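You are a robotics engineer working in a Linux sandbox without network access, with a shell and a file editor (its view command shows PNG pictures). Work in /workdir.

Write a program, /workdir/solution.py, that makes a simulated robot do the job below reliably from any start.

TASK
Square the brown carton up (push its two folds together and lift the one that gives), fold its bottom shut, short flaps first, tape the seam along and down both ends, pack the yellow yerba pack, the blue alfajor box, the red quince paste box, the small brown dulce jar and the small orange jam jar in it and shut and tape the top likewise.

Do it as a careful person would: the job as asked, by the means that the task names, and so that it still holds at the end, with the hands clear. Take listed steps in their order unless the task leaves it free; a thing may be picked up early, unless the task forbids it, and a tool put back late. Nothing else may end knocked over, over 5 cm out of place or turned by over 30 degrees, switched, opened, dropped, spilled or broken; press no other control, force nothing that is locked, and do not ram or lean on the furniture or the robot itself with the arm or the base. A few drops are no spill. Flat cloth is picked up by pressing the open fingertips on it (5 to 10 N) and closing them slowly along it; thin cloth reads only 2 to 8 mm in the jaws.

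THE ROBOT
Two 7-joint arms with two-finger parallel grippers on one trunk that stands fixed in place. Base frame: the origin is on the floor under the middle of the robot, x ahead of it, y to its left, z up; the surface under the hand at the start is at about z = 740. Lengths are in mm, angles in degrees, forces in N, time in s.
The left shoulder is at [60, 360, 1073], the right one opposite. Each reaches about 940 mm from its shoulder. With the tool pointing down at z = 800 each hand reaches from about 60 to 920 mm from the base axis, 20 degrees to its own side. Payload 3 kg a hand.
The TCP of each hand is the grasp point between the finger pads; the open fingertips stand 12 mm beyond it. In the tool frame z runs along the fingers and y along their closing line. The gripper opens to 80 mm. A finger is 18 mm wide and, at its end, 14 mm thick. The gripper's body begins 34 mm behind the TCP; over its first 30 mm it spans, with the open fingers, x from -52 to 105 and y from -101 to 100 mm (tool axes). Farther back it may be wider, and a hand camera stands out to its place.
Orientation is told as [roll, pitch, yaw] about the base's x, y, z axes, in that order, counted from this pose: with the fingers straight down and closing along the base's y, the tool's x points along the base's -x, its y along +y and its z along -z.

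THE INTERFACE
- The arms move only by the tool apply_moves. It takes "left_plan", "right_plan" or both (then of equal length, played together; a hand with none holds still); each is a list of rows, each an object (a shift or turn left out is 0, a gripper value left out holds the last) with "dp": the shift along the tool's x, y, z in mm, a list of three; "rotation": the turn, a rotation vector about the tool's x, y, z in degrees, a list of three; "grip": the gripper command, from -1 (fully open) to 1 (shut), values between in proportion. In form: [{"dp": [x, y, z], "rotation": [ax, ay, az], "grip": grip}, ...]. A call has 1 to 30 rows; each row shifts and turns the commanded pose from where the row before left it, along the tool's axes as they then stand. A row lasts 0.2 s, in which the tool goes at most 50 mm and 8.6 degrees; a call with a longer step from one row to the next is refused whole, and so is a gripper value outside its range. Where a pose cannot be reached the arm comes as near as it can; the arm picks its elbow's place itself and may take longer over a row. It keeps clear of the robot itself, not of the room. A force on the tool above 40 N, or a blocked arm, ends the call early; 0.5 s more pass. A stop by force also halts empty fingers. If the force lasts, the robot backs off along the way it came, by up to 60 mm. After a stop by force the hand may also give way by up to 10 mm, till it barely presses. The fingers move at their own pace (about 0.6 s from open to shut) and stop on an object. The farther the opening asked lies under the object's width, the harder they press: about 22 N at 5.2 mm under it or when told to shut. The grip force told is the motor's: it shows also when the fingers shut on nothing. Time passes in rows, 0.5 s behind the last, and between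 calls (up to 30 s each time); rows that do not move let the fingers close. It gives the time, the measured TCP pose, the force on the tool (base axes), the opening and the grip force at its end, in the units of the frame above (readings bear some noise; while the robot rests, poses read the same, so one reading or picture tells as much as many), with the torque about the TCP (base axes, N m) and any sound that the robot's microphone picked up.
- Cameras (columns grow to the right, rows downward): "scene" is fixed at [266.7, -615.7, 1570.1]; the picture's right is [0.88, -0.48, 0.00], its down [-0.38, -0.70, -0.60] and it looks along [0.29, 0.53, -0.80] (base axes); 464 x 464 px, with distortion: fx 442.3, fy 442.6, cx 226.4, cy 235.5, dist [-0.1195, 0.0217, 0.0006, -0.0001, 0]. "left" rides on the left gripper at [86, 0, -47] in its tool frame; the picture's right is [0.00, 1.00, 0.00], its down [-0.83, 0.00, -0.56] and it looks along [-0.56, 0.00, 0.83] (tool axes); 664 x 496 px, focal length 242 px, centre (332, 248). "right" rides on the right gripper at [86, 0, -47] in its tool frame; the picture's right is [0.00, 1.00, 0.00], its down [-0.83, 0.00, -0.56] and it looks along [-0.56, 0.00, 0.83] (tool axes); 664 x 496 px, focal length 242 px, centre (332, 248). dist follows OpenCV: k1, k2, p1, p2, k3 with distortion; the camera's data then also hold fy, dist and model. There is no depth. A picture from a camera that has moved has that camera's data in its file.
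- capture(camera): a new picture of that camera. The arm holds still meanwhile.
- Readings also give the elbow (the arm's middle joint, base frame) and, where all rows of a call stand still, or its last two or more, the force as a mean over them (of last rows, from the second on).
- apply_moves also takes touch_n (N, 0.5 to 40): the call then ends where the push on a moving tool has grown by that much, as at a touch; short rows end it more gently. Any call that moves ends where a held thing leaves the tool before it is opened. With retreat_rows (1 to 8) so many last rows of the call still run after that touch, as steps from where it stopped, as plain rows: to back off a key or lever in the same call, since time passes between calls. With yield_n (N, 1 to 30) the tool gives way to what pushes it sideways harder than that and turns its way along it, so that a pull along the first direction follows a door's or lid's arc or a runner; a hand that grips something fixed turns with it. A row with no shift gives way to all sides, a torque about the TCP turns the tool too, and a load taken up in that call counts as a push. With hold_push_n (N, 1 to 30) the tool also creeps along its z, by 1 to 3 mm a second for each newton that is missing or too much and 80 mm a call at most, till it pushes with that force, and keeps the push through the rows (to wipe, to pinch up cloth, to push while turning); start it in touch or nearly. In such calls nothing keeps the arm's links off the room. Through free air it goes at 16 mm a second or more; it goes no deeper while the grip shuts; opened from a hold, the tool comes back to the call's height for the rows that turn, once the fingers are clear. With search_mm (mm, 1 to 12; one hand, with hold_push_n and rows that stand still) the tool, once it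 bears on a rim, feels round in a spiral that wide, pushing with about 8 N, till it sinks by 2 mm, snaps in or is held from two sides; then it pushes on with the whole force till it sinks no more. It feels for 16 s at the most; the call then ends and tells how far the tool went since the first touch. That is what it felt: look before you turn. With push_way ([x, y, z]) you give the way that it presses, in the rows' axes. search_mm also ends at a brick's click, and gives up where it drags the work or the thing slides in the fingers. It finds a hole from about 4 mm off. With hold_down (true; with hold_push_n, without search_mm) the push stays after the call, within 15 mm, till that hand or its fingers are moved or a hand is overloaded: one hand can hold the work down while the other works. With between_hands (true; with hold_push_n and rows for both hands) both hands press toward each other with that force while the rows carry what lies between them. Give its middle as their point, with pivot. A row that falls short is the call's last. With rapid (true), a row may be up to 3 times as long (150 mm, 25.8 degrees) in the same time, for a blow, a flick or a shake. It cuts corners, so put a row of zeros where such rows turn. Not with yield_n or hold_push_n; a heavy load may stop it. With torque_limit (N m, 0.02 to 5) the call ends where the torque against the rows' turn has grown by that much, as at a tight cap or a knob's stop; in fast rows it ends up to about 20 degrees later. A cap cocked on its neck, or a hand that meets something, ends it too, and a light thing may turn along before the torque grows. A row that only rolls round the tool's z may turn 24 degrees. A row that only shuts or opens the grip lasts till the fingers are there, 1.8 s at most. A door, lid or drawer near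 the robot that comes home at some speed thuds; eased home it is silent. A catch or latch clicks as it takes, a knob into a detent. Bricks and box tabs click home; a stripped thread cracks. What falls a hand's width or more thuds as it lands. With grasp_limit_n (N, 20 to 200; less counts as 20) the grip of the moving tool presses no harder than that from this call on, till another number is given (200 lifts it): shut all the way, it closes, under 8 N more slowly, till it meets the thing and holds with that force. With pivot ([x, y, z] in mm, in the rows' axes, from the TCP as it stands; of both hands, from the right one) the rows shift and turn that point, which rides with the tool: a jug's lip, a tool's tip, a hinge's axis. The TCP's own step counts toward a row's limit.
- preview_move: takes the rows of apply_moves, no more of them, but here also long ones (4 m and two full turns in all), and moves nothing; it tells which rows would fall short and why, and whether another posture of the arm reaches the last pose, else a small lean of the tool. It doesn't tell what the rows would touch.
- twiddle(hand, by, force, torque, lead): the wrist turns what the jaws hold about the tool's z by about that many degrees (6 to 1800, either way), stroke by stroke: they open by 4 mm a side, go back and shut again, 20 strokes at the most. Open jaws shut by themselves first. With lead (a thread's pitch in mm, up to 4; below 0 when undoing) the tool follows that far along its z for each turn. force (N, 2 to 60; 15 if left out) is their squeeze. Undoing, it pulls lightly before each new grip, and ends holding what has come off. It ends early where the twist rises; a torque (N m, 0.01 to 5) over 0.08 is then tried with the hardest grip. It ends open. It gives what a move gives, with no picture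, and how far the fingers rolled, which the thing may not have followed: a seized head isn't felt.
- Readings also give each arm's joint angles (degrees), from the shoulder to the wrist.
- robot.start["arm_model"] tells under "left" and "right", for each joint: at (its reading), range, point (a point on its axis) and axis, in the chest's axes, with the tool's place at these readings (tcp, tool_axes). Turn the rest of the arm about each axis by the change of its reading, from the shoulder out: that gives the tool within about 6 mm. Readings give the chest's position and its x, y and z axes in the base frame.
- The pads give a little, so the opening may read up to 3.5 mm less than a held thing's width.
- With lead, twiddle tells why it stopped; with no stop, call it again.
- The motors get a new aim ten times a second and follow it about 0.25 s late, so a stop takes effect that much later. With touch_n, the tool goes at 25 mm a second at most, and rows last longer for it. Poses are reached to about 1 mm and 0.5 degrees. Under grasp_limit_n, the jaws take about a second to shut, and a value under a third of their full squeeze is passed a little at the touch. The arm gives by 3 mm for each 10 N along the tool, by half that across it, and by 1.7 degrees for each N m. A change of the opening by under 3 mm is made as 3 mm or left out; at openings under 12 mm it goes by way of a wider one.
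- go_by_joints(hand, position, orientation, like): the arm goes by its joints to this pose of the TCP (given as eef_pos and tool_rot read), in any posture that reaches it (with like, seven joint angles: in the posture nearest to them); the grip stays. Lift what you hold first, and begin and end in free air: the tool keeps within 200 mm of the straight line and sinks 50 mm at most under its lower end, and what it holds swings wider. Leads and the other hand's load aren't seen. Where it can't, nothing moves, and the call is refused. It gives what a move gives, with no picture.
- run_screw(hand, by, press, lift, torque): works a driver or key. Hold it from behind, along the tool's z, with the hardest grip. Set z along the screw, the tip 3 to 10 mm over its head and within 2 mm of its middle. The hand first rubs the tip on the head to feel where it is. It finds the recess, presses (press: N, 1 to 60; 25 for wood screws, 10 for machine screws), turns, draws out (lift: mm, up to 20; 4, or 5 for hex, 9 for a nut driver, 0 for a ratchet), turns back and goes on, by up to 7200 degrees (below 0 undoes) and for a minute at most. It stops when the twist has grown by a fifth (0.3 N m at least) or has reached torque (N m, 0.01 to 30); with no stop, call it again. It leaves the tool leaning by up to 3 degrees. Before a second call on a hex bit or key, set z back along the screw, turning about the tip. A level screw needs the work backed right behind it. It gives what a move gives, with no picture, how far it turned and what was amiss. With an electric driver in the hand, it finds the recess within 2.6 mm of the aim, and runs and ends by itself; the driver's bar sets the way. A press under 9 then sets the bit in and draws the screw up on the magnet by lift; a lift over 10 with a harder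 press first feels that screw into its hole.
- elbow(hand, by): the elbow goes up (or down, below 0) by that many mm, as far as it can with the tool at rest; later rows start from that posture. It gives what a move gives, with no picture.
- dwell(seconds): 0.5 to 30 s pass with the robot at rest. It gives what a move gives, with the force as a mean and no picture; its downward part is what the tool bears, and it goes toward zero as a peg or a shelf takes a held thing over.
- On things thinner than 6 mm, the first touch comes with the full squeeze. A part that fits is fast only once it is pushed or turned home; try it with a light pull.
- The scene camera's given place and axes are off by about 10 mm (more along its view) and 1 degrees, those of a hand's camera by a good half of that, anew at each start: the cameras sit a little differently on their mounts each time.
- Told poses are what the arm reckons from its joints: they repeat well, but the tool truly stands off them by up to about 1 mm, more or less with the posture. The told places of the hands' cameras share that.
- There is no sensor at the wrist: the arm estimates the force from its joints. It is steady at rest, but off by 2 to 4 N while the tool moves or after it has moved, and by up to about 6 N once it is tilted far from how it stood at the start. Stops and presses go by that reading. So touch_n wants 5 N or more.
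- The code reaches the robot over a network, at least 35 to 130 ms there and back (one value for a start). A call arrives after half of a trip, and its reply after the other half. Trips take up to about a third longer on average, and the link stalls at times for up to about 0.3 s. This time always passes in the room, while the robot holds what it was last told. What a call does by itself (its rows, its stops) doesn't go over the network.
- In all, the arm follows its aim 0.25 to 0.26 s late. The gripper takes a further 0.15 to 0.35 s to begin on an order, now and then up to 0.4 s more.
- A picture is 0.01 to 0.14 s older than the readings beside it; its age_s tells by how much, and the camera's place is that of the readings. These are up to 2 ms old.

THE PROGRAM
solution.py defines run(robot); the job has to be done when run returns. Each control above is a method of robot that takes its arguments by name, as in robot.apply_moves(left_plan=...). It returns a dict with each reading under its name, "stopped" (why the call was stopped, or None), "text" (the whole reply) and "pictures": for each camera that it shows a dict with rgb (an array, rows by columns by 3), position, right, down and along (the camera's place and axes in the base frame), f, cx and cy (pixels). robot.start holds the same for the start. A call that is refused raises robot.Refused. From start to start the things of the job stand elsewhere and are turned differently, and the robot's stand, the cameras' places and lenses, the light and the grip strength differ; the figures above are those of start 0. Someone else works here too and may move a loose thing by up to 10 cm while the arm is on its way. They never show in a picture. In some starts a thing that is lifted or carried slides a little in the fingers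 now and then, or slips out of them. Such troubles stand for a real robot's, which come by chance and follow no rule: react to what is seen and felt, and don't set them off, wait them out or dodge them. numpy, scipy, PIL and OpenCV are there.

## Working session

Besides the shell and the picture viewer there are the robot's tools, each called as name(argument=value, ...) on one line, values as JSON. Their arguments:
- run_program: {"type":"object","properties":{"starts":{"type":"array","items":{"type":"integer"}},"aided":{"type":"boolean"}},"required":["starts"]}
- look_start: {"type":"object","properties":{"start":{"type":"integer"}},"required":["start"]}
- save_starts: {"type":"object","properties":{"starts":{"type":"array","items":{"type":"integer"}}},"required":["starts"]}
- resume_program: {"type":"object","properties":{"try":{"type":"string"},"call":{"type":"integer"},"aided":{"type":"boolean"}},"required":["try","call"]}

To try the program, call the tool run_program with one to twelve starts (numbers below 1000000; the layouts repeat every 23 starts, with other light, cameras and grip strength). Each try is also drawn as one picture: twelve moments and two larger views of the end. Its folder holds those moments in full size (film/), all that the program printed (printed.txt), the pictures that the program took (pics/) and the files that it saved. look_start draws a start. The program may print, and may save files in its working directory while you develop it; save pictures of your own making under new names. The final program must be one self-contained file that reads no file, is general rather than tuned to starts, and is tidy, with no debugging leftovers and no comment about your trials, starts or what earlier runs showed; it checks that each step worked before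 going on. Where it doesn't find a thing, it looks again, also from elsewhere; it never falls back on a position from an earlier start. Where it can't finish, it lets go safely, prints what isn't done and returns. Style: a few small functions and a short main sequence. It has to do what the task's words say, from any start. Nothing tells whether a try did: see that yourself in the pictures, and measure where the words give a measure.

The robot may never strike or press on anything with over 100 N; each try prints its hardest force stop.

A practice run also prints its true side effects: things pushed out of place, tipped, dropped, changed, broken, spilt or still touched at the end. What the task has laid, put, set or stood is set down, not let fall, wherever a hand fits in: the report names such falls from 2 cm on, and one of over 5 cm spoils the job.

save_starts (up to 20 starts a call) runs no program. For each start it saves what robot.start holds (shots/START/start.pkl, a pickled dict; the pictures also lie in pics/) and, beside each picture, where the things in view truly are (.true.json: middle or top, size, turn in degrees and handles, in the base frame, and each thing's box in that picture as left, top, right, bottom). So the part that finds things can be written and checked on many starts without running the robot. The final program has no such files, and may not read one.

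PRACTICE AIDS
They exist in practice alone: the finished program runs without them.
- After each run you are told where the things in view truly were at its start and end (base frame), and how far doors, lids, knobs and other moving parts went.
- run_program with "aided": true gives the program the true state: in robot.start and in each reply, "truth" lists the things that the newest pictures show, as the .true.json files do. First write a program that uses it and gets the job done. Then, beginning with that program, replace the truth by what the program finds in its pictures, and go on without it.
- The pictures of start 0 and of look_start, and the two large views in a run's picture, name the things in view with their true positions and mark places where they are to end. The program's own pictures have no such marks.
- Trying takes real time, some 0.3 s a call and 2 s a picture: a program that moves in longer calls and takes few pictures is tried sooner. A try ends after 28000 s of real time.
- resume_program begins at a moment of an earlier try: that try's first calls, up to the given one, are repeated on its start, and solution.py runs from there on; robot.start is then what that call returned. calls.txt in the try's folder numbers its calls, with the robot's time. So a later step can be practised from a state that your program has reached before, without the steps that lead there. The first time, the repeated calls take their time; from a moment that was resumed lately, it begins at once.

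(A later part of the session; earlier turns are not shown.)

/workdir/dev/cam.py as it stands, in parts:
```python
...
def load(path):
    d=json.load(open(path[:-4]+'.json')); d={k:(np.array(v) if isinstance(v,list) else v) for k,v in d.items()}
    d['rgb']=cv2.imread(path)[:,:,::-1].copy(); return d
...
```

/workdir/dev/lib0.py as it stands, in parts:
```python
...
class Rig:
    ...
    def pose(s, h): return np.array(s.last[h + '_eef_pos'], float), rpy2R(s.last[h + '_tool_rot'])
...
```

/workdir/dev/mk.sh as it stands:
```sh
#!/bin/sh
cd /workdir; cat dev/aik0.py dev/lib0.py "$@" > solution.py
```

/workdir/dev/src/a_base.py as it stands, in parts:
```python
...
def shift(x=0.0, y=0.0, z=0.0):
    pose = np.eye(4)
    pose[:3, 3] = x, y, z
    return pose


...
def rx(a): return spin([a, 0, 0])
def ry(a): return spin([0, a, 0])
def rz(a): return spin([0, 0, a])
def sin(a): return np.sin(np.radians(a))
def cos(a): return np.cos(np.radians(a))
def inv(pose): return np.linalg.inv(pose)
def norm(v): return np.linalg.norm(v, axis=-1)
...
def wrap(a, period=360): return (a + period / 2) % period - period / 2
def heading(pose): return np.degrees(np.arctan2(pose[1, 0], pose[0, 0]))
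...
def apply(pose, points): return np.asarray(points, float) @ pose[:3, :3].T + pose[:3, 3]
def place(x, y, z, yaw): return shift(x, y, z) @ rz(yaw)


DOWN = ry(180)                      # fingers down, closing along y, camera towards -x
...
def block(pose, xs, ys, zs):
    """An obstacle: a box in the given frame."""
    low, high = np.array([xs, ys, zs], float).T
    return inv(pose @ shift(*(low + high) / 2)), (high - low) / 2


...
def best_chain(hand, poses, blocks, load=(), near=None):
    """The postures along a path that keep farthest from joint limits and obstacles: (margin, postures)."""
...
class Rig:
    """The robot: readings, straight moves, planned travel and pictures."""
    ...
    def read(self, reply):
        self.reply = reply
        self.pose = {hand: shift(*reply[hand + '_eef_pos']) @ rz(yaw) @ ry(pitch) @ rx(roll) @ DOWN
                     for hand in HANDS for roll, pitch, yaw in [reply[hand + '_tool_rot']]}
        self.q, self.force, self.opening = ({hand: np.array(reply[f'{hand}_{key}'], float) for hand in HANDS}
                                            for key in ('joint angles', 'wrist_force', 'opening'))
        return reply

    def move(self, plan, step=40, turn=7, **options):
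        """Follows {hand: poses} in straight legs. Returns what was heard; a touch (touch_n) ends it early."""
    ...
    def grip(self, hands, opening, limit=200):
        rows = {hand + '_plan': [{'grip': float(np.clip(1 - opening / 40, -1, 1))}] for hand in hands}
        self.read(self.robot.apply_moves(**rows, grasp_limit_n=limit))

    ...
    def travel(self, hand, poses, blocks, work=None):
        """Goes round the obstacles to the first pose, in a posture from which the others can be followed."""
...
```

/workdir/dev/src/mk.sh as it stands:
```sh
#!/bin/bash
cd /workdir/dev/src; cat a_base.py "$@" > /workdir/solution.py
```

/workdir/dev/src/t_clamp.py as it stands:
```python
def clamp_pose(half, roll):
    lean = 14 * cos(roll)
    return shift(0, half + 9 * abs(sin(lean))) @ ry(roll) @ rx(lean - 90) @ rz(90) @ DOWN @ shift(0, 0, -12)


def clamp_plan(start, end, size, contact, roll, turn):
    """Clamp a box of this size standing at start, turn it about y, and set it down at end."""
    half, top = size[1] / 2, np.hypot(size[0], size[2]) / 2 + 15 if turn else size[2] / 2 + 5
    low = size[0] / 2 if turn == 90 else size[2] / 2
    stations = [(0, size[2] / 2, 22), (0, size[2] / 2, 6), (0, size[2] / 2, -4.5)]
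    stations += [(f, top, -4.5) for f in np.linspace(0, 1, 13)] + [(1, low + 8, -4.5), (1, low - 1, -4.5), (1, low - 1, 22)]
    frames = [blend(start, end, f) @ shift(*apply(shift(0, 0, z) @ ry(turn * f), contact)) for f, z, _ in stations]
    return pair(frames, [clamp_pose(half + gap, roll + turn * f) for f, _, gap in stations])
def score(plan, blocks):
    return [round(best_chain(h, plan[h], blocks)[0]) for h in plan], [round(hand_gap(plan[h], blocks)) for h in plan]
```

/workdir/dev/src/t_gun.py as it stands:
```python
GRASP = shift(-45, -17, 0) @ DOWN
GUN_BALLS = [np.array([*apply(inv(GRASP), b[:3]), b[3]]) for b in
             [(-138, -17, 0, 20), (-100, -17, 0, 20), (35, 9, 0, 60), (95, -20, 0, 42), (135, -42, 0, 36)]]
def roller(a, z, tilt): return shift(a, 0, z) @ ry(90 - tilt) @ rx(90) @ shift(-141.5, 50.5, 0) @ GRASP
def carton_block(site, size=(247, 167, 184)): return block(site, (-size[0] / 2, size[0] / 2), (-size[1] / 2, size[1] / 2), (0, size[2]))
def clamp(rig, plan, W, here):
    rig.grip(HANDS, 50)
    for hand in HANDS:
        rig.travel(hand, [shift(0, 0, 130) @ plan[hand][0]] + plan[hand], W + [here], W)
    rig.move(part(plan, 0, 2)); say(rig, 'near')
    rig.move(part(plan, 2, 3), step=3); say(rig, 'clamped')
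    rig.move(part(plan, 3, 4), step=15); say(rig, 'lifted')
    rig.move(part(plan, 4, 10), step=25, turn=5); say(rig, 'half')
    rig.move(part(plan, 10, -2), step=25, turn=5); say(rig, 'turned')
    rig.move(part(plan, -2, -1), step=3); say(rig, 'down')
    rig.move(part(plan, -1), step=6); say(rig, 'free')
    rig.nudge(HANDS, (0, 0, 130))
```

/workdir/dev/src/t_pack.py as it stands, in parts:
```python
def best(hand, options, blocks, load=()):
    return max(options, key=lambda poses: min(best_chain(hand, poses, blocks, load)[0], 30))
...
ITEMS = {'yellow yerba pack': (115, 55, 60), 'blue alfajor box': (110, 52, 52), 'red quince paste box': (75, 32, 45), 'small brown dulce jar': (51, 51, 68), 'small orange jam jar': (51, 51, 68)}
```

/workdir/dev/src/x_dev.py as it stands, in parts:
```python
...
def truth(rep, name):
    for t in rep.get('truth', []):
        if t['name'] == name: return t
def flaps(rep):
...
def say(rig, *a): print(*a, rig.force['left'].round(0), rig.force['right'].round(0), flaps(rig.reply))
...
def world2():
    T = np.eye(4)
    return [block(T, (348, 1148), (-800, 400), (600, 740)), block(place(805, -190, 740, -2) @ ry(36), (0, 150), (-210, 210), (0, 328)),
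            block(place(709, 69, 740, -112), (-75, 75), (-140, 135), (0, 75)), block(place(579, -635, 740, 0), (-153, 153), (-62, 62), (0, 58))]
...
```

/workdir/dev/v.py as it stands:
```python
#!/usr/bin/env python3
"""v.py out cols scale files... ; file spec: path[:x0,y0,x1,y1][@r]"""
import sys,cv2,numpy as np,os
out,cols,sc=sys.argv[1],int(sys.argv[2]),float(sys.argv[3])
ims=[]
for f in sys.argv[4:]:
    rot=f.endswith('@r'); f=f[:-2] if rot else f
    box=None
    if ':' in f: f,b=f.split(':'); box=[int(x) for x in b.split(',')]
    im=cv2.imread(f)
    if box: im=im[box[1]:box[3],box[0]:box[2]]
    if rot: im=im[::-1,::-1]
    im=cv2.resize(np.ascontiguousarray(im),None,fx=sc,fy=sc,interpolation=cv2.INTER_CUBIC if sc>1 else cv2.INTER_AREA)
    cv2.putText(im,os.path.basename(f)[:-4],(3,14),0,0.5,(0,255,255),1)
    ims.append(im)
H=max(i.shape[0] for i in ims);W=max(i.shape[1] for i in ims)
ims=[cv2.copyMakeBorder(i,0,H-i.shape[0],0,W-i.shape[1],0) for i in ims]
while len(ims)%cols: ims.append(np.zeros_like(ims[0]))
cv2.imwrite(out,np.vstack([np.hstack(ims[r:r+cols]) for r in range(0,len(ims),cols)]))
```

```bash
cd /workdir/dev/src; cat >> t_pack.py <<'E'
def slot(site, x, y, z, tilt, side=1):
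    """A frame in the carton with x across it (the camera looks from y = side) and its underside swung to +x."""
    return site @ shift(x, y, z) @ ry(-tilt) @ rz(-90 * side)
def where(rig, site, name):
    t = truth(rig.reply, name)
    return (apply(inv(site), t['centre']).round(0), round(wrap(t['yaw'] - heading(site), 180)), t['tilt']) if t else None
def pack(rig, site, W, name, item, x, y, tilt, pitch, side, depth, to=None):
    L, w, h = ITEMS[name]; hand = 'left'; end = np.sign(x)
    hold = ry(pitch) @ DOWN
    yaws = (0, 180) if L > w else range(0, 360, 45)
    poses = best(hand, [[shift(0, 0, 130) @ item @ rz(a) @ shift(0, 0, -depth) @ hold, item @ rz(a) @ shift(0, 0, -depth) @ hold] for a in yaws], W)
    C = [block(site, (-124, 124), (-128, 128), (0, 184))]
    rig.grip([hand], min(w + 18, 80)); rig.travel(hand, poses, W + C, W[:2] + C)
    rig.move({hand: poses[1:]}, step=20); rig.grip([hand], 0, 20); say(rig, name, 'held', rig.opening[hand])
    rig.move({hand: poses[:1]}, step=20); say(rig, 'lifted', rig.opening[hand])
    rig.load[hand] = [np.array([*apply(inv(hold), (s * (L - w) / 2, 0, depth - h / 2)), 40]) for s in (-1, 0, 1)]
    z = 3.5 + (h - depth) * cos(tilt) + w / 2 * abs(sin(tilt))
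    way = [slot(site, 0, y, 290, 0, side) @ hold, slot(site, 0, y, 120, 0, side) @ hold, slot(site, x, y, z + 12, tilt, side) @ hold, slot(site, x, y, z - 4, tilt, side) @ hold]
    rig.travel(hand, way, W + C, W)
    rig.move({hand: way[1:3]}, step=20, turn=4); say(rig, 'in', where(rig, site, name))
    rig.move({hand: way[3:]}, step=3, touch_n=6); say(rig, 'down', round(rig.pose[hand][2, 3] - 740 - z), where(rig, site, name))
    rig.grip([hand], w + 10); rig.load[hand] = ()
    rig.move({hand: [slot(site, 0 if to else x, y, h + 40, 0, side) @ hold][:0] + [rig.aim[hand] @ shift(0, 0, -25), slot(site, x / 2, y, h + 40, 0, side) @ hold]}, step=15); say(rig, 'free', where(rig, site, name))
    if to:
        rig.grip([hand], 0)
        rig.move({hand: [slot(site, -24 * end, y, h + 30, -10 * end, side) @ hold, slot(site, -24 * end, y, h - 3, -10 * end, side) @ hold]}, step=10); say(rig, 'behind', where(rig, site, name))
        reach = min(14, to - 19.5)
        rig.move({hand: [slot(site, reach * end, y, h - 8, 0, side) @ hold]}, step=5); say(rig, 'shoved', where(rig, site, name))
        if to - 19.5 > reach: rig.grip([hand], 2 * (to - 19.5 - reach)); say(rig, 'pushed', where(rig, site, name), rig.opening[hand])
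    rig.move({hand: [slot(site, 0, y, 120, 0, side) @ hold, slot(site, 0, y, 240, 0, side) @ hold]})
    print(where(rig, site, name), flaps(rig.robot.capture(camera=hand)))
E
cat > e21h.py <<'E'
def run(robot):
    rig = Rig(robot); W = world2(); site = place(520, -195, 740, 15)
    P = {'yellow yerba pack': (721, 64), 'blue alfajor box': (806, 29), 'red quince paste box': (596, 115), 'small brown dulce jar': (671, 140), 'small orange jam jar': (632, 44)}
    S = [(24, -8, 10, 12, 1, 6, 62), (-24, -8, -10, 12, 1, 6, 65), (24, -8, 10, 12, 1, 4, 28), (-12, -30, 0, -5, 1, 6), (-12, 30, 0, -5, -1, 6)]
    for (name, p), s in zip(P.items(), S):
        pack(rig, site, W, name, place(*p, 745 + ITEMS[name][2], -112), *s)
E
sed -i 's/^def say(rig, \*a): print(\*a, rig.force\[.left.\].round(0), rig.force\[.right.\].round(0), flaps(rig.reply))/def say(rig, *a): print(*a, rig.force["left"].round(0), rig.force["right"].round(0), flaps(rig.reply).replace("Bb=90 ", "").replace("Bf=90 ", "").replace("Bl=90 ", "").replace("Br=90 ", ""))/' x_dev.py; ./mk.sh x_dev.py t_clamp.py t_gun.py t_pack.py e21h.py; tail -1 /workdir/runs/042_start2/calls.txt
```

```text
278 543.5 s capture
```

resume_program(try="runs/042_start2", call=278, aided=true)

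```text
start 2: the program crashed; ended at 577 s after 19 calls; force stops 0; side effects: none; picture: runs/043_start2/film.png
truly, at the start (base frame, mm): brown carton middle [560.0, -235.0, 742.0], turned -90.0 degrees; yellow yerba pack middle [721.0, 64.0, 775.0], turned -112.0 degrees; brown carton inside top [515.0, -235.0, 823.0], turned -90.0 degrees; blue alfajor box middle [806.0, 29.0, 771.0], turned -112.0 degrees; red quince paste box middle [596.0, 115.0, 767.0], turned -112.0 degrees; small brown dulce jar middle [671.0, 140.0, 779.0], turned -112.0 degrees; small orange jam jar middle [632.0, 44.0, 779.0], turned -112.0 degrees; brown carton front bottom flap middle [469.0, -235.0, 742.0], turned to 0.0 degrees (shut 90.0, open 0.0); brown carton left bottom flap middle [473.0, -195.0, 748.0], turned to 0.0 degrees (shut 90.0, open 0.0); brown carton back bottom flap middle [469.0, -395.0, 751.0], turned to 0.0 degrees (shut 90.0, open 0.0); brown carton left wall middle [560.0, -195.0, 748.0], turned to 2.0 degrees (shut 90.0, open 0.0); brown carton back wall middle [560.0, -395.0, 751.0], turned to 178.0 degrees (shut 90.0, open 0.0); brown carton front top flap middle [651.0, -235.0, 742.0], turned to 0.0 degrees (shut 90.0, open 0.0); brown carton left top flap middle [647.0, -195.0, 748.0], turned to 0.0 degrees (shut 90.0, open 0.0); brown carton back top flap middle [651.0, -395.0, 751.0], turned to 0.0 degrees (shut 90.0, open 0.0); green parts tray middle [709.0, 69.0, 746.0], turned -112.0 degrees
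truly, at the end (base frame, mm): brown carton middle [518.0, -113.0, 792.0], turned 15.0 degrees; yellow yerba pack middle [603.0, -181.0, 777.0], turned -69.0 degrees; brown carton inside top [539.0, -192.0, 748.0], turned 15.0 degrees; blue alfajor box middle [806.0, 29.0, 771.0], turned -112.0 degrees; red quince paste box middle [596.0, 115.0, 767.0], turned -112.0 degrees; small brown dulce jar middle [671.0, 140.0, 779.0], turned -112.0 degrees; small orange jam jar middle [632.0, 44.0, 779.0], turned -112.0 degrees; brown carton left top flap middle [424.0, -224.0, 880.0], turned to -1.2 degrees (shut 90.0, open 0.0); brown carton back top flap middle [573.0, -290.0, 877.0], turned to -32.3 degrees (shut 90.0, open 0.0); brown carton front top flap middle [512.0, -93.0, 878.0], turned to -31.3 degrees (shut 90.0, open 0.0); brown carton right top flap middle [660.0, -159.0, 880.0], turned to 0.4 degrees (shut 90.0, open 0.0); brown carton back wall middle [567.0, -269.0, 792.0], turned to 92.4 degrees (shut 90.0, open 0.0); brown carton left wall middle [425.0, -223.0, 792.0], turned to 87.6 degrees (shut 90.0, open 0.0); brown carton right wall middle [660.0, -159.0, 792.0], turned to 87.6 degrees (shut 90.0, open 0.0); brown carton left bottom flap middle [464.0, -211.0, 745.0], turned to 89.7 degrees (shut 90.0, open 0.0); brown carton back bottom flap middle [556.0, -230.0, 742.0], turned to 90.0 degrees (shut 90.0, open 0.0)
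truly, parts that move: brown carton front bottom flap turns from 90 (shut) to 0 (open) degrees: 0 at the start, 0 to 90.2 on the way, 90 at the end; brown carton left bottom flap turns from 90 (shut) to 0 (open) degrees: 0 at the start, 0 to 89.9 on the way, 89.7 at the end; brown carton back bottom flap turns from 90 (shut) to 0 (open) degrees: 0 at the start, 0 to 90.2 on the way, 90 at the end; brown carton left wall turns from 90 (shut) to 0 (open) degrees: 2 at the start, 2 to 87.6 on the way, 87.6 at the end; brown carton back wall turns from 90 (shut) to 0 (open) degrees: 178 at the start, 92.4 to 178 on the way, 92.4 at the end; brown carton front top flap turns from 90 (shut) to 0 (open) degrees: 0 at the start, -67 to 0 on the way, -31.3 at the end; brown carton left top flap turns from 90 (shut) to 0 (open) degrees: 0 at the start, -2.5 to 0.1 on the way, -1.2 at the end; brown carton back top flap turns from 90 (shut) to 0 (open) degrees: 0 at the start, -68 to 0.5 on the way, -32.3 at the end
yellow yerba pack held 53.6 [-1. -1.  3.] [-0. -0. -0.] C[499, -116, 792] y15 t90 Tb=-32 Tf=-32 Tl=0 Tr=0 w=88
lifted 53.6 [ 1. -0. -0.] [ 0. -1.  0.] C[499, -116, 792] y15 t90 Tb=-32 Tf=-32 Tl=0 Tr=0 w=88
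in (array([29., -9., 50.]), -90, 10) [1. 2. 2.] [-1.  1.  1.] C[499, -116, 792] y15 t90 Tb=-32 Tf=-32 Tr=0 w=88
down 0 (array([29., -8., 38.]), -90, 10) [-0. -1.  3.] [-1.  1.  1.] C[499, -116, 792] y15 t90 Tb=-32 Tf=-32 Tr=0 w=88
free (array([32., -9., 36.]), -90, 5) [-2. -1.  1.] [-1. -0.  1.] C[499, -116, 792] y15 t90 Tb=-32 Tf=-32 Tl=0 Tr=0 w=88
behind (array([31., -8., 36.]), -90, 5) [-1.  2.  3.] [-1.  0.  1.] C[499, -116, 792] y15 t90 Tb=-32 Tf=-32 Tl=-1 w=88
shoved (array([62., -9., 37.]), -88, 0) [-4.  2.  6.] [-1.  1.  2.] C[517, -113, 792] y16 t90 Tb=-32 Tf=-31 Tl=-1 w=88
pushed (array([92., -7., 37.]), -83, 0) 57.0 [-1.  2.  2.] [-0.  0.  2.] C[525, -111, 792] y16 t90 Tb=-32 Tf=-31 Tl=-2 w=88
(array([84., -8., 37.]), -84, 0) Bb=90 Bl=90 C[518, -113, 792] y15 t90 I[539, -192, 748] Tb=-32 Tf=-31 Tl=-1 Tr=0 w=88
Traceback (most recent call last):
  File "solution.py", line 408, in run
    pack(rig, site, W, name, place(*p, 745 + ITEMS[name][2], -112), *s)
    ~~~~^^^^^^^^^^^^^^^^^^^^^^^^^^^^^^^^^^^^^^^^^^^^^^^^^^^^^^^^^^^^^^^
  File "solution.py", line 384, in pack
    rig.grip([hand], min(w + 18, 80)); rig.travel(hand, poses, W + C, W[:2] + C)
                                       ~~~~~~~~~~^^^^^^^^^^^^^^^^^^^^^^^^^^^^^^^
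  File "solution.py", line 270, in travel
    raise Trouble(f'a place is out of the {hand} arm\'s reach')
<run_path>.Trouble: a place is out of the left arm's reach
```

```bash
cd /workdir; cat dev/lay.py | head -30; cat > /tmp/t2.py <<'E'
import json,glob,numpy as np
N=['yellow yerba pack','blue alfajor box','red quince paste box','small brown dulce jar','small orange jam jar']
for s in range(23):
    T={}
    for f in glob.glob(f'shots/{s}/pics/*.true.json'):
        for t in json.load(open(f))['things']: T[t['name']]=t
    out=[]
    for n in N:
        if n not in T: out.append('      -      '); continue
        c=np.array(T[n]['centre'][:2]); d=c-[60,360]; a=(np.degrees(np.arctan2(d[1],d[0]))-T[n]['yaw']+90)%180-90
        out.append(f"{np.linalg.norm(d):4.0f}/{np.linalg.norm(c-[60,-360]):4.0f}"+(f" {a:3.0f}" if 'jar' not in n else ''))
    t=T.get('green parts tray'); c=T.get('brown carton')
    print(f'{s:2d}',' | '.join(out), t and (t['centre'][:2],t['yaw'],t['size'][:2]), c and (c['centre'][:2],c['yaw']))
E
python3 /tmp/t2.py | sed 's/\.0//g'
```

```text
import json,glob,numpy as np,cv2,os
def things(s):
    T={}
    for f in glob.glob(f'/workdir/shots/{s}/pics/*.true.json'):
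        for t in json.load(open(f))['things']: T[t['name']]=t
    f=f'/workdir/runs/006_start{s}/T.json'
    if os.path.exists(f):
        J=json.load(open(f))
        for t in (J.values() if isinstance(J,dict) else J): T.setdefault(t['name'],t)
    return T
if __name__=='__main__':
    tiles=[]
    for s in range(23):
        T=things(s); im=np.full((250,330,3),255,np.uint8)
        def px(p): return (int(round((450-p[1])/4)),int(round((1050-p[0])/4)))
        def rect(c,yaw,x0,x1,y0,y1,col):
            a=np.radians(yaw);u=np.array([np.cos(a),np.sin(a)]);v=np.array([-u[1],u[0]])
            cv2.polylines(im,[np.array([px(np.array(c[:2])+u*x+v*y) for x,y in ((x0,y0),(x1,y0),(x1,y1),(x0,y1))])],True,col,1)
        for x in range(200,1001,200): cv2.line(im,px((x,450)),px((x,-900)),(230,230,230))
        cv2.line(im,px((0,0)),px((1100,0)),(230,230,230))
        for y in (360,-360): cv2.circle(im,px((60,y)),15,(0,0,0),1)
        row=[s]
        for n,t in T.items():
            if n=='brown carton': rect(t['centre'],t['yaw'],-120,280,-130,130,(0,80,160)); row.append(('C',t['centre'][:2],t['yaw']))
            elif n in('green parts tray','carton leaflet','red tape gun','yellow yerba pack','blue alfajor box','red quince paste box','small brown dulce jar','small orange jam jar'):
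                a,b=t['size'][:2]; rect(t['centre'],t['yaw'],-a/2,a/2,-b/2,b/2,{'g':(0,150,0),'c':(150,0,150),'r':(0,0,255)}.get(n[0],(200,100,0)))
                if n in('carton leaflet',): row.append((n[:3],t['centre'][:2],t['yaw']))
        cv2.putText(im,str(s),(3,14),0,0.5,(0,0,0),1); cv2.rectangle(im,(0,0),(329,249),(0,0,0)); tiles.append(im)
    tiles.append(np.zeros_like(im))
    cv2.imwrite('/workdir/dev/a.png',np.vstack([np.hstack(tiles[i:i+4]) for i in range(0,24,4)]))
 0  597/ 778  86 |  505/ 733  85 |  732/ 859  87 |  677/ 780 |  670/ 863 ([640, 170], 76, [200, 300]) ([521, -183], -124)
 1  699/ 874 -79 |  608/ 838 -77 |  831/ 941 -81 |  765/ 865 |  783/ 955 ([749, 187], 65, [200, 300]) ([747, -172], -112)
 2  724/ 785  88 |  816/ 841  88 |  589/ 716  87 |  649/ 790 |  653/ 700 ([709, 69], -112, [200, 300]) ([560, -235], -90)
 3  579/ 671  -7 |  597/ 591 -16 |  579/ 794   6 |  627/ 762 |  523/ 719 ([572, 92], 158, [200, 300]) ([610, -235], -90)
 4  797/ 879   6 |  793/ 804  -1 |  821/ 994  15 |  859/ 970 |  757/ 916 None ([619, -287], -66)
 5  634/ 844 -87 |  726/ 896 -87 |  499/ 782 -87 |  564/ 854 |  559/ 762 ([664, 219], -106, [200, 300]) ([598, -124], -78)
 6  622/ 799  68 |  538/ 727  64 |  749/ 911  72 |  712/ 832 |  676/ 890 ([667, 175], 95, [200, 300]) ([606, -113], -103)
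 7  668/ 751 -77 |  757/ 781 -78 |  537/ 726 -73 |  611/ 785 |  583/ 683 None ([621, -280], -86)
 8  585/ 773  38 |  534/ 682  30 |  677/ 906  47 |  673/ 840 |  598/ 857 ([627, 184], 124, [200, 300]) ([495, -171], -89)
 9  533/ 727  58 |  458/ 654  52 |  651/ 840  64 |  625/ 763 |  575/ 818 ([571, 172], 101, [200, 300]) ([413, -165], -79)
10  658/ 740 -14 |  685/ 675 -22 |  637/ 844  -2 |  694/ 830 |  591/ 765 ([657, 93], 169, [200, 300]) ([499, -237], -63)
11  740/ 837 -12 |  726/ 900  -5 |  780/ 754 -22 |  710/ 748 |  809/ 831 ([753, 93], -8, [200, 300]) ([736, -260], -91)
12  700/ 861  -5 |  714/ 794 -13 |  701/ 966   6 |  749/ 951 |  645/ 887 None None
13  721/ 864 -75 |  810/ 903 -77 |  591/ 822 -72 |  665/ 888 |  636/ 790 ([741, 165], -121, [200, 300]) ([645, -177], -79)
14  564/ 665  48 |  636/ 747  54 |  472/ 551  37 |  473/ 630 |  550/ 574 ([540, 83], -77, [200, 300]) ([587, -199], -96)
15  545/ 687  71 |  459/ 634  67 |  674/ 779  75 |  633/ 699 |  603/ 776 None ([577, -167], -92)
16  682/ 726 -28 |  729/ 679 -34 |  631/ 809 -17 |  699/ 812 |  603/ 730 ([664, 56], 180, [200, 300]) ([663, -274], -64)
17  476/ 663  45 |  417/ 586  35 |  579/ 782  54 |  566/ 705 |  499/ 754 None ([474, -175], -94)
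18  752/ 775  63 |  671/ 696  60 |  875/ 894  67 |  843/ 818 |  800/ 866 ([746, 24], 90, [200, 300]) ([564, -245], -81)
19  638/ 807 -30 |  597/ 853 -23 |  717/ 753 -40 |  639/ 727 |  722/ 823 ([672, 156], 13, [200, 300]) ([651, -203], -90)
20  637/ 809 -73 |  549/ 790 -70 |  767/ 853 -76 |  698/ 782 |  725/ 880 ([679, 165], 56, [200, 300]) ([617, -158], -88)
21  769/1007 -13 |  753/1059  -6 |  811/ 942 -22 |  741/ 924 |  839/1015 ([828, 281], 8, [200, 300]) ([669, -41], -96)
22  767/ 834  77 |  857/ 905  78 |  635/ 737  75 |  683/ 816 |  708/ 743 None None
```

```bash
cd /workdir/dev/src; python3 - <<'E'
s=open('t_pack.py').read()
s=s[:s.index('def pack(')]
s+='''def pack(rig, site, W, name, item, x, tilt, options, shove=()):
    L, w, h = ITEMS[name]; hand = 'left'; depth = 6 if L > 100 else 4
    z = 3.5 + (h - depth) * cos(tilt) + w / 2 * abs(sin(tilt))
    found = []
    for y, pitch, side in options:
        hold = ry(pitch) @ DOWN
        way = [slot(site, 0, y, 290, 0, side) @ hold, slot(site, 0, y, 120, 0, side) @ hold, slot(site, x, y, z + 12, tilt, side) @ hold, slot(site, x, y, z - 4, tilt, side) @ hold]
        m = best_chain(hand, way, W)[0]
        for a in (0, 180) if L > w else range(0, 360, 30):
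            for lean in (0, 6, -6, 12, -12) if L > w else (0,):
                grasp = item @ rz(a) @ shift(0, 0, -depth - abs(lean) / 4) @ rx(lean) @ hold
                poses = [grasp @ shift(0, 0, -60), grasp, shift(-20, 10, 110) @ grasp]
                found.append((min(m, best_chain(hand, poses, W[:2])[0], 20) - abs(lean) / 2 - abs(pitch - options[0][1]) / 10, a, lean, y, pitch, side, poses, way, hold))
    m, a, lean, y, pitch, side, poses, way, hold = max(found, key=lambda f: f[0]); print(name, round(m), a, lean, y, pitch, side)
    C = [block(site, (-124, 124), (-128, 128), (0, 184))]
    rig.grip([hand], min(w + 20, 80)); rig.travel(hand, poses, W + C, W[:2] + C)
    rig.move({hand: poses[1:2]}, step=20); rig.grip([hand], 0, 20); o = rig.opening[hand]
    rig.move({hand: poses[2:]}, step=20); t = truth(rig.reply, name); print('lifted', o, rig.opening[hand], t and (apply(inv(rig.pose[hand] @ inv(hold)), t['centre']).round(0), t['tilt']))
    rig.load[hand] = [np.array([*apply(inv(hold), (s * (L - w) / 2, 0, depth - h / 2)), 40]) for s in (-1, 0, 1)]
    rig.travel(hand, way, W + C, W)
    rig.move({hand: way[1:3]}, step=20, turn=4)
    rig.move({hand: way[3:]}, step=3, touch_n=6); say(rig, 'down', round(rig.pose[hand][2, 3] - 740 - z), where(rig, site, name))
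    rig.grip([hand], w + 8); rig.load[hand] = ()
    rig.move({hand: [rig.aim[hand] @ shift(0, 0, -25), slot(site, x / 2, y, h + 40, 0, side) @ hold]}, step=15); say(rig, 'free', where(rig, site, name))
    if shove:
        (x0, t0, z0), (x1, t1, z1), opening = shove; hold = ry(12) @ DOWN; y = -8 * side
        rig.grip([hand], 0)
        rig.move({hand: [slot(site, x0, y, h + 30, t0, side) @ hold, slot(site, x0, y, z0, t0, side) @ hold]}, step=10); say(rig, 'behind', where(rig, site, name))
        rig.move({hand: [slot(site, x1, y, z1, t1, side) @ hold]}, step=5, turn=4); say(rig, 'shoved', where(rig, site, name))
        if opening:
            rig.grip([hand], opening / 2); rig.grip([hand], opening); say(rig, 'pushed', where(rig, site, name), rig.opening[hand]); rig.grip([hand], 40)
    rig.move({hand: [slot(site, 0, y, 120, 0, side) @ hold, slot(site, 0, y, 240, 0, side) @ hold]})
    rep = rig.robot.capture(camera=hand); print(where(rig, site, name), flaps(rep))
    return place(*(np.array(truth(rep, 'brown carton left top flap')['centre']) + truth(rep, 'brown carton right top flap')['centre'])[:2] / 2, 740, truth(rep, 'brown carton')['yaw'])
'''
open('t_pack.py','w').write(s)
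E
cat > e21h.py <<'E'
def run(robot):
    rig = Rig(robot); W = world2(); site = place(523.5, -194.5, 740, 15)
    P = {'yellow yerba pack': (721, 64), 'blue alfajor box': (806, 29), 'red quince paste box': (596, 115), 'small brown dulce jar': (671, 140), 'small orange jam jar': (632, 44)}
    B = [(-8, 12, 1), (0, 25, 1)]
    S = [(24, 10, B, ((-22, -10, 57), (12, 20, 39), 80)), (-24, -10, B, ((22, 10, 50), (-14, 0, 44), 66)), (24, 10, B, ((-10, 0, 41), (12, 0, 41), 0)),
         (-15, 0, [(-30, -5, 1)]), (-15, 0, [(30, 25, 1)])]
    for (name, p), s in zip(P.items(), S):
        site = pack(rig, site, W, name, place(*p, 745 + ITEMS[name][2], -112), *s)
E
./mk.sh x_dev.py t_clamp.py t_gun.py t_pack.py e21h.py
```

```text
(no output)
```

resume_program(try="runs/042_start2", call=278, aided=true)

```text
start 2: the program crashed; ended at 572 s after 15 calls; force stops 0; side effects: encomienda left top is still touched; picture: runs/044_start2/film.png
truly, at the start (base frame, mm): brown carton middle [560.0, -235.0, 742.0], turned -90.0 degrees; yellow yerba pack middle [721.0, 64.0, 775.0], turned -112.0 degrees; brown carton inside top [515.0, -235.0, 823.0], turned -90.0 degrees; blue alfajor box middle [806.0, 29.0, 771.0], turned -112.0 degrees; red quince paste box middle [596.0, 115.0, 767.0], turned -112.0 degrees; small brown dulce jar middle [671.0, 140.0, 779.0], turned -112.0 degrees; small orange jam jar middle [632.0, 44.0, 779.0], turned -112.0 degrees; brown carton front bottom flap middle [469.0, -235.0, 742.0], turned to 0.0 degrees (shut 90.0, open 0.0); brown carton left bottom flap middle [473.0, -195.0, 748.0], turned to 0.0 degrees (shut 90.0, open 0.0); brown carton back bottom flap middle [469.0, -395.0, 751.0], turned to 0.0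 degrees (shut 90.0, open 0.0); brown carton left wall middle [560.0, -195.0, 748.0], turned to 2.0 degrees (shut 90.0, open 0.0); brown carton back wall middle [560.0, -395.0, 751.0], turned to 178.0 degrees (shut 90.0, open 0.0); brown carton front top flap middle [651.0, -235.0, 742.0], turned to 0.0 degrees (shut 90.0, open 0.0); brown carton left top flap middle [647.0, -195.0, 748.0], turned to 0.0 degrees (shut 90.0, open 0.0); brown carton back top flap middle [651.0, -395.0, 751.0], turned to 0.0 degrees (shut 90.0, open 0.0); green parts tray middle [709.0, 69.0, 746.0], turned -112.0 degrees
truly, at the end (base frame, mm): brown carton middle [500.0, -118.0, 792.0], turned 13.0 degrees; yellow yerba pack middle [583.0, -206.0, 777.0], turned -76.0 degrees; brown carton inside top [518.0, -198.0, 748.0], turned 13.0 degrees; blue alfajor box middle [806.0, 29.0, 771.0], turned -112.0 degrees; red quince paste box middle [596.0, 115.0, 767.0], turned -112.0 degrees; small brown dulce jar middle [671.0, 140.0, 779.0], turned -112.0 degrees; small orange jam jar middle [632.0, 44.0, 779.0], turned -112.0 degrees; brown carton back bottom flap middle [533.0, -237.0, 742.0], turned to 90.1 degrees (shut 90.0, open 0.0); brown carton back wall middle [542.0, -277.0, 792.0], turned to 92.4 degrees (shut 90.0, open 0.0); brown carton front bottom flap middle [509.0, -158.0, 742.0], turned to 90.1 degrees (shut 90.0, open 0.0); brown carton right bottom flap middle [601.0, -181.0, 745.0], turned to 89.8 degrees (shut 90.0, open 0.0); brown carton left bottom flap middle [442.0, -214.0, 746.0], turned to 89.8 degrees (shut 90.0, open 0.0); brown carton right wall middle [640.0, -171.0, 792.0], turned to 87.6 degrees (shut 90.0, open 0.0); brown carton back top flap middle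 [547.0, -298.0, 877.0], turned to -32.3 degrees (shut 90.0, open 0.0); brown carton left wall middle [402.0, -224.0, 792.0], turned to 87.6 degrees (shut 90.0, open 0.0); brown carton right top flap middle [640.0, -171.0, 880.0], turned to 0.4 degrees (shut 90.0, open 0.0)
truly, parts that move: brown carton front bottom flap turns from 90 (shut) to 0 (open) degrees: 0 at the start, 0 to 90.1 on the way, 90.1 at the end; brown carton left bottom flap turns from 90 (shut) to 0 (open) degrees: 0 at the start, 0 to 89.9 on the way, 89.8 at the end; brown carton back bottom flap turns from 90 (shut) to 0 (open) degrees: 0 at the start, 0 to 90.1 on the way, 90.1 at the end; brown carton left wall turns from 90 (shut) to 0 (open) degrees: 2 at the start, 2 to 87.6 on the way, 87.6 at the end; brown carton back wall turns from 90 (shut) to 0 (open) degrees: 178 at the start, 92.4 to 178 on the way, 92.4 at the end; brown carton front top flap turns from 90 (shut) to 0 (open) degrees: 0 at the start, -31.5 to 0 on the way, -31.5 at the end; brown carton left top flap turns from 90 (shut) to 0 (open) degrees: 0 at the start, 0 to 0.1 on the way, 0.1 at the end; brown carton back top flap turns from 90 (shut) to 0 (open) degrees: 0 at the start, -32.4 to 0 on the way, -32.3 at the end
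yellow yerba pack 15 0 0 -8 12 1
lifted 53.6 53.6 (array([ -0.,   1., -24.]), 0)
down 0 (array([30., -6., 38.]), -90, 10) [3. 0. 2.] [0. 0. 0.] C[499, -116, 792] y15 t90 I[520, -195, 748] Tb=-32 Tf=-32 Tr=0 w=88
free (array([32., -9., 36.]), -90, 5) [-0. -0.  2.] [-2.  0.  1.] C[499, -116, 792] y15 t90 I[520, -195, 748] Tb=-32 Tf=-32 Tr=0 w=88
behind (array([ 35., -21.,  36.]), 88, 5) [-2.  1.  2.] [-2.  0.  1.] C[499, -116, 792] y15 t90 I[520, -195, 748] Tb=-32 Tf=-32 Tl=0 w=88
Traceback (most recent call last):
  File "solution.py", line 419, in run
    site = pack(rig, site, W, name, place(*p, 745 + ITEMS[name][2], -112), *s)
  File "solution.py", line 406, in pack
    rig.move({hand: [slot(site, x1, y, z1, t1, side) @ hold]}, step=5, turn=4); say(rig, 'shoved', where(rig, site, name))
    ~~~~~~~~^^^^^^^^^^^^^^^^^^^^^^^^^^^^^^^^^^^^^^^^^^^^^^^^^^^^^^^^^^^^^^^^^^
  File "solution.py", line 230, in move
    raise Trouble(reply['stopped'] or 'an arm fell short of its aim')
<run_path>.Trouble: stopped in row 8 (left hand): the arm was blocked (forearm on something outside); the commanded pose is now the measured one
```

```bash
cd /workdir/dev/src; cat > e21h.py <<'E'
def run(robot):
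    rig = Rig(robot); W = world2(); site = place(523.5, -194.5, 740, 15)
    P = {'yellow yerba pack': (721, 64), 'blue alfajor box': (806, 29), 'red quince paste box': (596, 115), 'small brown dulce jar': (671, 140), 'small orange jam jar': (632, 44)}
    B = [(-8, 12, 1), (0, 25, 1)]
    S = [(-38, -22, B, ((0, 0, 46), (-12, -8, 46), 80)), (24, 10, B, ((-22, -10, 50), (14, 0, 44), 70)), (-24, -10, B, ((10, 0, 41), (-12, 0, 41), 0)),
         (15, 0, [(-30, -5, 1)]), (15, 0, [(30, 25, 1)])]
    for (name, p), s in zip(P.items(), S):
        site = pack(rig, site, W, name, place(*p, 745 + ITEMS[name][2], -112), *s)
E
./mk.sh x_dev.py t_clamp.py t_gun.py t_pack.py e21h.py
```

```text
(no output)
```

resume_program(try="runs/042_start2", call=278, aided=true)

```text
start 2: the program ran to its end; ended at 702 s after 94 calls; force stops 0; side effects: none; picture: runs/045_start2/film.png
truly, at the start (base frame, mm): brown carton middle [560.0, -235.0, 742.0], turned -90.0 degrees; yellow yerba pack middle [721.0, 64.0, 775.0], turned -112.0 degrees; brown carton inside top [515.0, -235.0, 823.0], turned -90.0 degrees; blue alfajor box middle [806.0, 29.0, 771.0], turned -112.0 degrees; red quince paste box middle [596.0, 115.0, 767.0], turned -112.0 degrees; small brown dulce jar middle [671.0, 140.0, 779.0], turned -112.0 degrees; small orange jam jar middle [632.0, 44.0, 779.0], turned -112.0 degrees; brown carton front bottom flap middle [469.0, -235.0, 742.0], turned to 0.0 degrees (shut 90.0, open 0.0); brown carton left bottom flap middle [473.0, -195.0, 748.0], turned to 0.0 degrees (shut 90.0, open 0.0); brown carton back bottom flap middle [469.0, -395.0, 751.0], turned to 0.0 degrees (shut 90.0, open 0.0); brown carton left wall middle [560.0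, -195.0, 748.0], turned to 2.0 degrees (shut 90.0, open 0.0); brown carton back wall middle [560.0, -395.0, 751.0], turned to 178.0 degrees (shut 90.0, open 0.0); brown carton front top flap middle [651.0, -235.0, 742.0], turned to 0.0 degrees (shut 90.0, open 0.0); brown carton left top flap middle [647.0, -195.0, 748.0], turned to 0.0 degrees (shut 90.0, open 0.0); brown carton back top flap middle [651.0, -395.0, 751.0], turned to 0.0 degrees (shut 90.0, open 0.0); green parts tray middle [709.0, 69.0, 746.0], turned -112.0 degrees
truly, at the end (base frame, mm): brown carton middle [480.0, -122.0, 792.0], turned 15.0 degrees; yellow yerba pack middle [422.0, -228.0, 777.0], turned -78.0 degrees; brown carton inside top [501.0, -201.0, 748.0], turned 15.0 degrees; blue alfajor box middle [601.0, -199.0, 773.0], turned 106.0 degrees; red quince paste box middle [464.0, -218.0, 769.0], turned -79.0 degrees; small brown dulce jar middle [527.0, -225.0, 777.0], turned -75.0 degrees; small orange jam jar middle [509.0, -167.0, 777.0], turned -75.0 degrees; brown carton front top flap middle [475.0, -101.0, 878.0], turned to -31.3 degrees (shut 90.0, open 0.0); brown carton right top flap middle [622.0, -169.0, 880.0], turned to -0.7 degrees (shut 90.0, open 0.0); brown carton left top flap middle [385.0, -231.0, 880.0], turned to -1.3 degrees (shut 90.0, open 0.0); brown carton back top flap middle [533.0, -300.0, 877.0], turned to -32.2 degrees (shut 90.0, open 0.0); brown carton back wall middle [528.0, -279.0, 792.0], turned to 92.4 degrees (shut 90.0, open 0.0); brown carton right wall middle [622.0, -170.0, 792.0], turned to 87.6 degrees (shut 90.0, open 0.0); brown carton left wall middle [386.0, -231.0, 792.0], turned to 87.6 degrees (shut 90.0, open 0.0); brown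 carton front bottom flap middle [491.0, -161.0, 742.0], turned to 90.0 degrees (shut 90.0, open 0.0); brown carton back bottom flap middle [517.0, -239.0, 742.0], turned to 90.0 degrees (shut 90.0, open 0.0)
truly, parts that move: brown carton front bottom flap turns from 90 (shut) to 0 (open) degrees: 0 at the start, 0 to 90.1 on the way, 90 at the end; brown carton left bottom flap turns from 90 (shut) to 0 (open) degrees: 0 at the start, 0 to 89.9 on the way, 89.7 at the end; brown carton back bottom flap turns from 90 (shut) to 0 (open) degrees: 0 at the start, 0 to 90.1 on the way, 90 at the end; brown carton left wall turns from 90 (shut) to 0 (open) degrees: 2 at the start, 2 to 87.6 on the way, 87.6 at the end; brown carton back wall turns from 90 (shut) to 0 (open) degrees: 178 at the start, 92.4 to 178 on the way, 92.4 at the end; brown carton front top flap turns from 90 (shut) to 0 (open) degrees: 0 at the start, -31.5 to 0 on the way, -31.3 at the end; brown carton left top flap turns from 90 (shut) to 0 (open) degrees: 0 at the start, -2.3 to 0.1 on the way, -1.3 at the end; brown carton back top flap turns from 90 (shut) to 0 (open) degrees: 0 at the start, -32.4 to 0 on the way, -32.2 at the end
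5 (array([  2.,   1., -20.]), 6)
down 1 (array([29., -8., 35.]), -90, 15) [0. 1. 3.] [-0.  0.  0.] C[480, -122, 792] y14 t90 I[500, -201, 748] Tb=-32 Tf=-31 Tr=-1 w=88
free (array([34., -9., 32.]), 89, 6) [1. 0. 2.] [0. 1. 0.] C[480, -122, 792] y14 t90 I[500, -201, 748] Tb=-32 Tf=-31 Tr=-1 w=88
behind (array([ 37., -22.,  32.]), 86, 5) [-1.  1.  3.] [-0. -0. -0.] C[480, -122, 792] y14 t90 I[500, -201, 748] Tb=-32 Tf=-31 Tl=-1 w=88
shoved (array([ 62., -22.,  33.]), 89, 0) [-1.  1.  3.] [-1.  1.  0.] C[481, -122, 792] y14 t90 I[501, -201, 748] Tb=-32 Tr=-1 w=88
pushed (array([ 98., -22.,  33.]), -88, 0) 69.9 [-0.  0.  5.] [-1.  1.  0.] C[482, -121, 792] y15 t90 I[503, -200, 748] Tb=-32 Tf=-31 w=88
(array([ 98., -22.,  33.]), -88, 0) Bb=90 Bf=90 C[482, -121, 792] y15 t90 I[503, -200, 748] Tb=-32 Tf=-31 Tl=-1 Tr=-1 w=88
red quince paste box 20 0 0 -8 12 1
lifted 30.7 30.7 (array([  0.,   1., -19.]), 0)
down 0 (array([-26.,  -9.,  28.]), -90, 10) [ 1. -0.  2.] [-1.  0.  2.] C[482, -121, 792] y15 t90 I[503, -200, 748] Tb=-32 Tf=-31 Tl=-1 w=88
free (array([-29.,  -8.,  28.]), -90, 7) [1. 0. 3.] [0. 0. 0.] C[481, -122, 792] y15 t90 I[501, -201, 748] Tb=-32 Tf=-31 Tl=-1 w=88
behind (array([-29.,  -8.,  28.]), -90, 7) [1. 2. 4.] [0. 0. 0.] C[481, -122, 792] y15 t90 I[501, -201, 748] Tb=-32 Tf=-31 w=88
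shoved (array([-45.,  -8.,  29.]), 86, 0) [3. 1. 2.] [0. 0. 0.] C[480, -122, 792] y15 t90 I[501, -201, 748] Tb=-32 Tf=-31 w=88
(array([-45.,  -8.,  29.]), 86, 0) Bb=90 Bf=90 C[480, -122, 792] y15 t90 I[501, -201, 748] Tb=-32 Tf=-31 Tl=-1 Tr=-1 w=88
small brown dulce jar 20 0 0 -30 -5 1
lifted 47.7 47.7 (array([ -1.,   0., -31.]), 0)
down 0 (array([ 16., -30.,  37.]), -90, 0) [0. 1. 4.] [0. 1. 0.] C[480, -122, 792] y15 t90 I[501, -201, 748] Tb=-32 Tr=-1 w=88
free (array([ 16., -30.,  37.]), -90, 0) [-1.  1.  2.] [0. 1. 0.] C[480, -122, 792] y15 t90 I[501, -201, 748] Tb=-32 Tf=-31 Tl=-1 Tr=-1 w=88
(array([ 16., -30.,  37.]), -90, 0) Bb=90 Bf=90 C[480, -122, 792] y15 t90 I[501, -201, 748] Tb=-32 Tf=-31 Tl=-1 Tr=-1 w=88
small orange jam jar 11 0 0 30 25 1
lifted 47.7 47.7 (array([ -1.,   1., -32.]), 0)
down 4 (array([15., 31., 38.]), -90, 0) [-2.  1.  4.] [-1.  1. -1.] C[480, -122, 792] y15 t90 I[501, -201, 748] Tf=-31 Tr=-1 w=88
free (array([14., 30., 37.]), -90, 0) [0. 1. 3.] [-1.  1. -1.] C[480, -122, 792] y15 t90 I[501, -201, 748] Tb=-32 Tf=-31 Tl=-1 Tr=-1 w=88
(array([14., 30., 37.]), -90, 0) Bb=90 Bf=90 Br=90 C[480, -122, 792] y15 t90 Tb=-32 Tf=-31 Tl=-1 Tr=-1 w=88
```

```bash
cd /workdir; head -12 runs/045_start2/printed.txt | cut -c1-150; ls runs/045_start2/pics | grep png; tail -1 runs/045_start2/calls.txt; python3 dev/v.py dev/a.png 2 1 $(ls runs/045_start2/pics/*_left.png | tail -4 | sed 's/$/@r/')
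```

```text
yellow yerba pack 15 0 0 -8 12 1
lifted 53.6 53.6 (array([ -0.,   1., -24.]), 0)
down 1 (array([-45.,  -8.,  42.]), -90, 22) [-0.  1.  1.] [0. 1. 1.] C[499, -116, 792] y15 t90 I[520, -195, 748] Tb=-32 Tf=-32 Tl=0 w=88
free (array([-46.,  -9.,  37.]), -89, 0) [0. 1. 3.] [-0.  1.  1.] C[499, -116, 792] y15 t90 I[521, -195, 748] Tb=-32 Tf=-31 Tl=-2 w=88
behind (array([-51.,  -8.,  37.]), -89, 0) [0. 3. 2.] [-0.  1.  1.] C[495, -117, 792] y15 t90 I[516, -196, 748] Tb=-32 Tf=-31 w=88
shoved (array([-60.,  -8.,  37.]), 87, 0) [0. 2. 5.] [-0.  1.  1.] C[495, -117, 792] y15 t90 I[516, -196, 748] Tb=-32 Tf=-31 w=88
pushed (array([-98.,  -6.,  37.]), 83, 0) 79.9 [-0.  2.  3.] [-0.  1.  1.] C[479, -122, 792] y14 t90 I[500, -201, 748] Tb=-32 Tf=-31 w=88
(array([-97.,  -7.,  37.]), 83, 0) Bb=90 Br=90 C[480, -122, 792] y14 t90 I[500, -201, 748] Tb=-32 Tf=-31 Tl=-1 Tr=-1 w=88
blue alfajor box 14 180 -12 -8 12 1
lifted 54.8 52.5 (array([  2.,   1., -20.]), 6)
down 1 (array([29., -8., 35.]), -90, 15) [0. 1. 3.] [-0.  0.  0.] C[480, -122, 792] y14 t90 I[500, -201, 748] Tb=-32 Tf=-31 Tr=-1 w=88
free (array([34., -9., 32.]), 89, 6) [1. 0. 2.] [0. 1. 0.] C[480, -122, 792] y14 t90 I[500, -201, 748] Tb=-32 Tf=-31 Tr=-1 w=88
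340_scene.png
361_left.png
386_left.png
406_left.png
421_left.png
438_left.png
372 701.4 s capture
```

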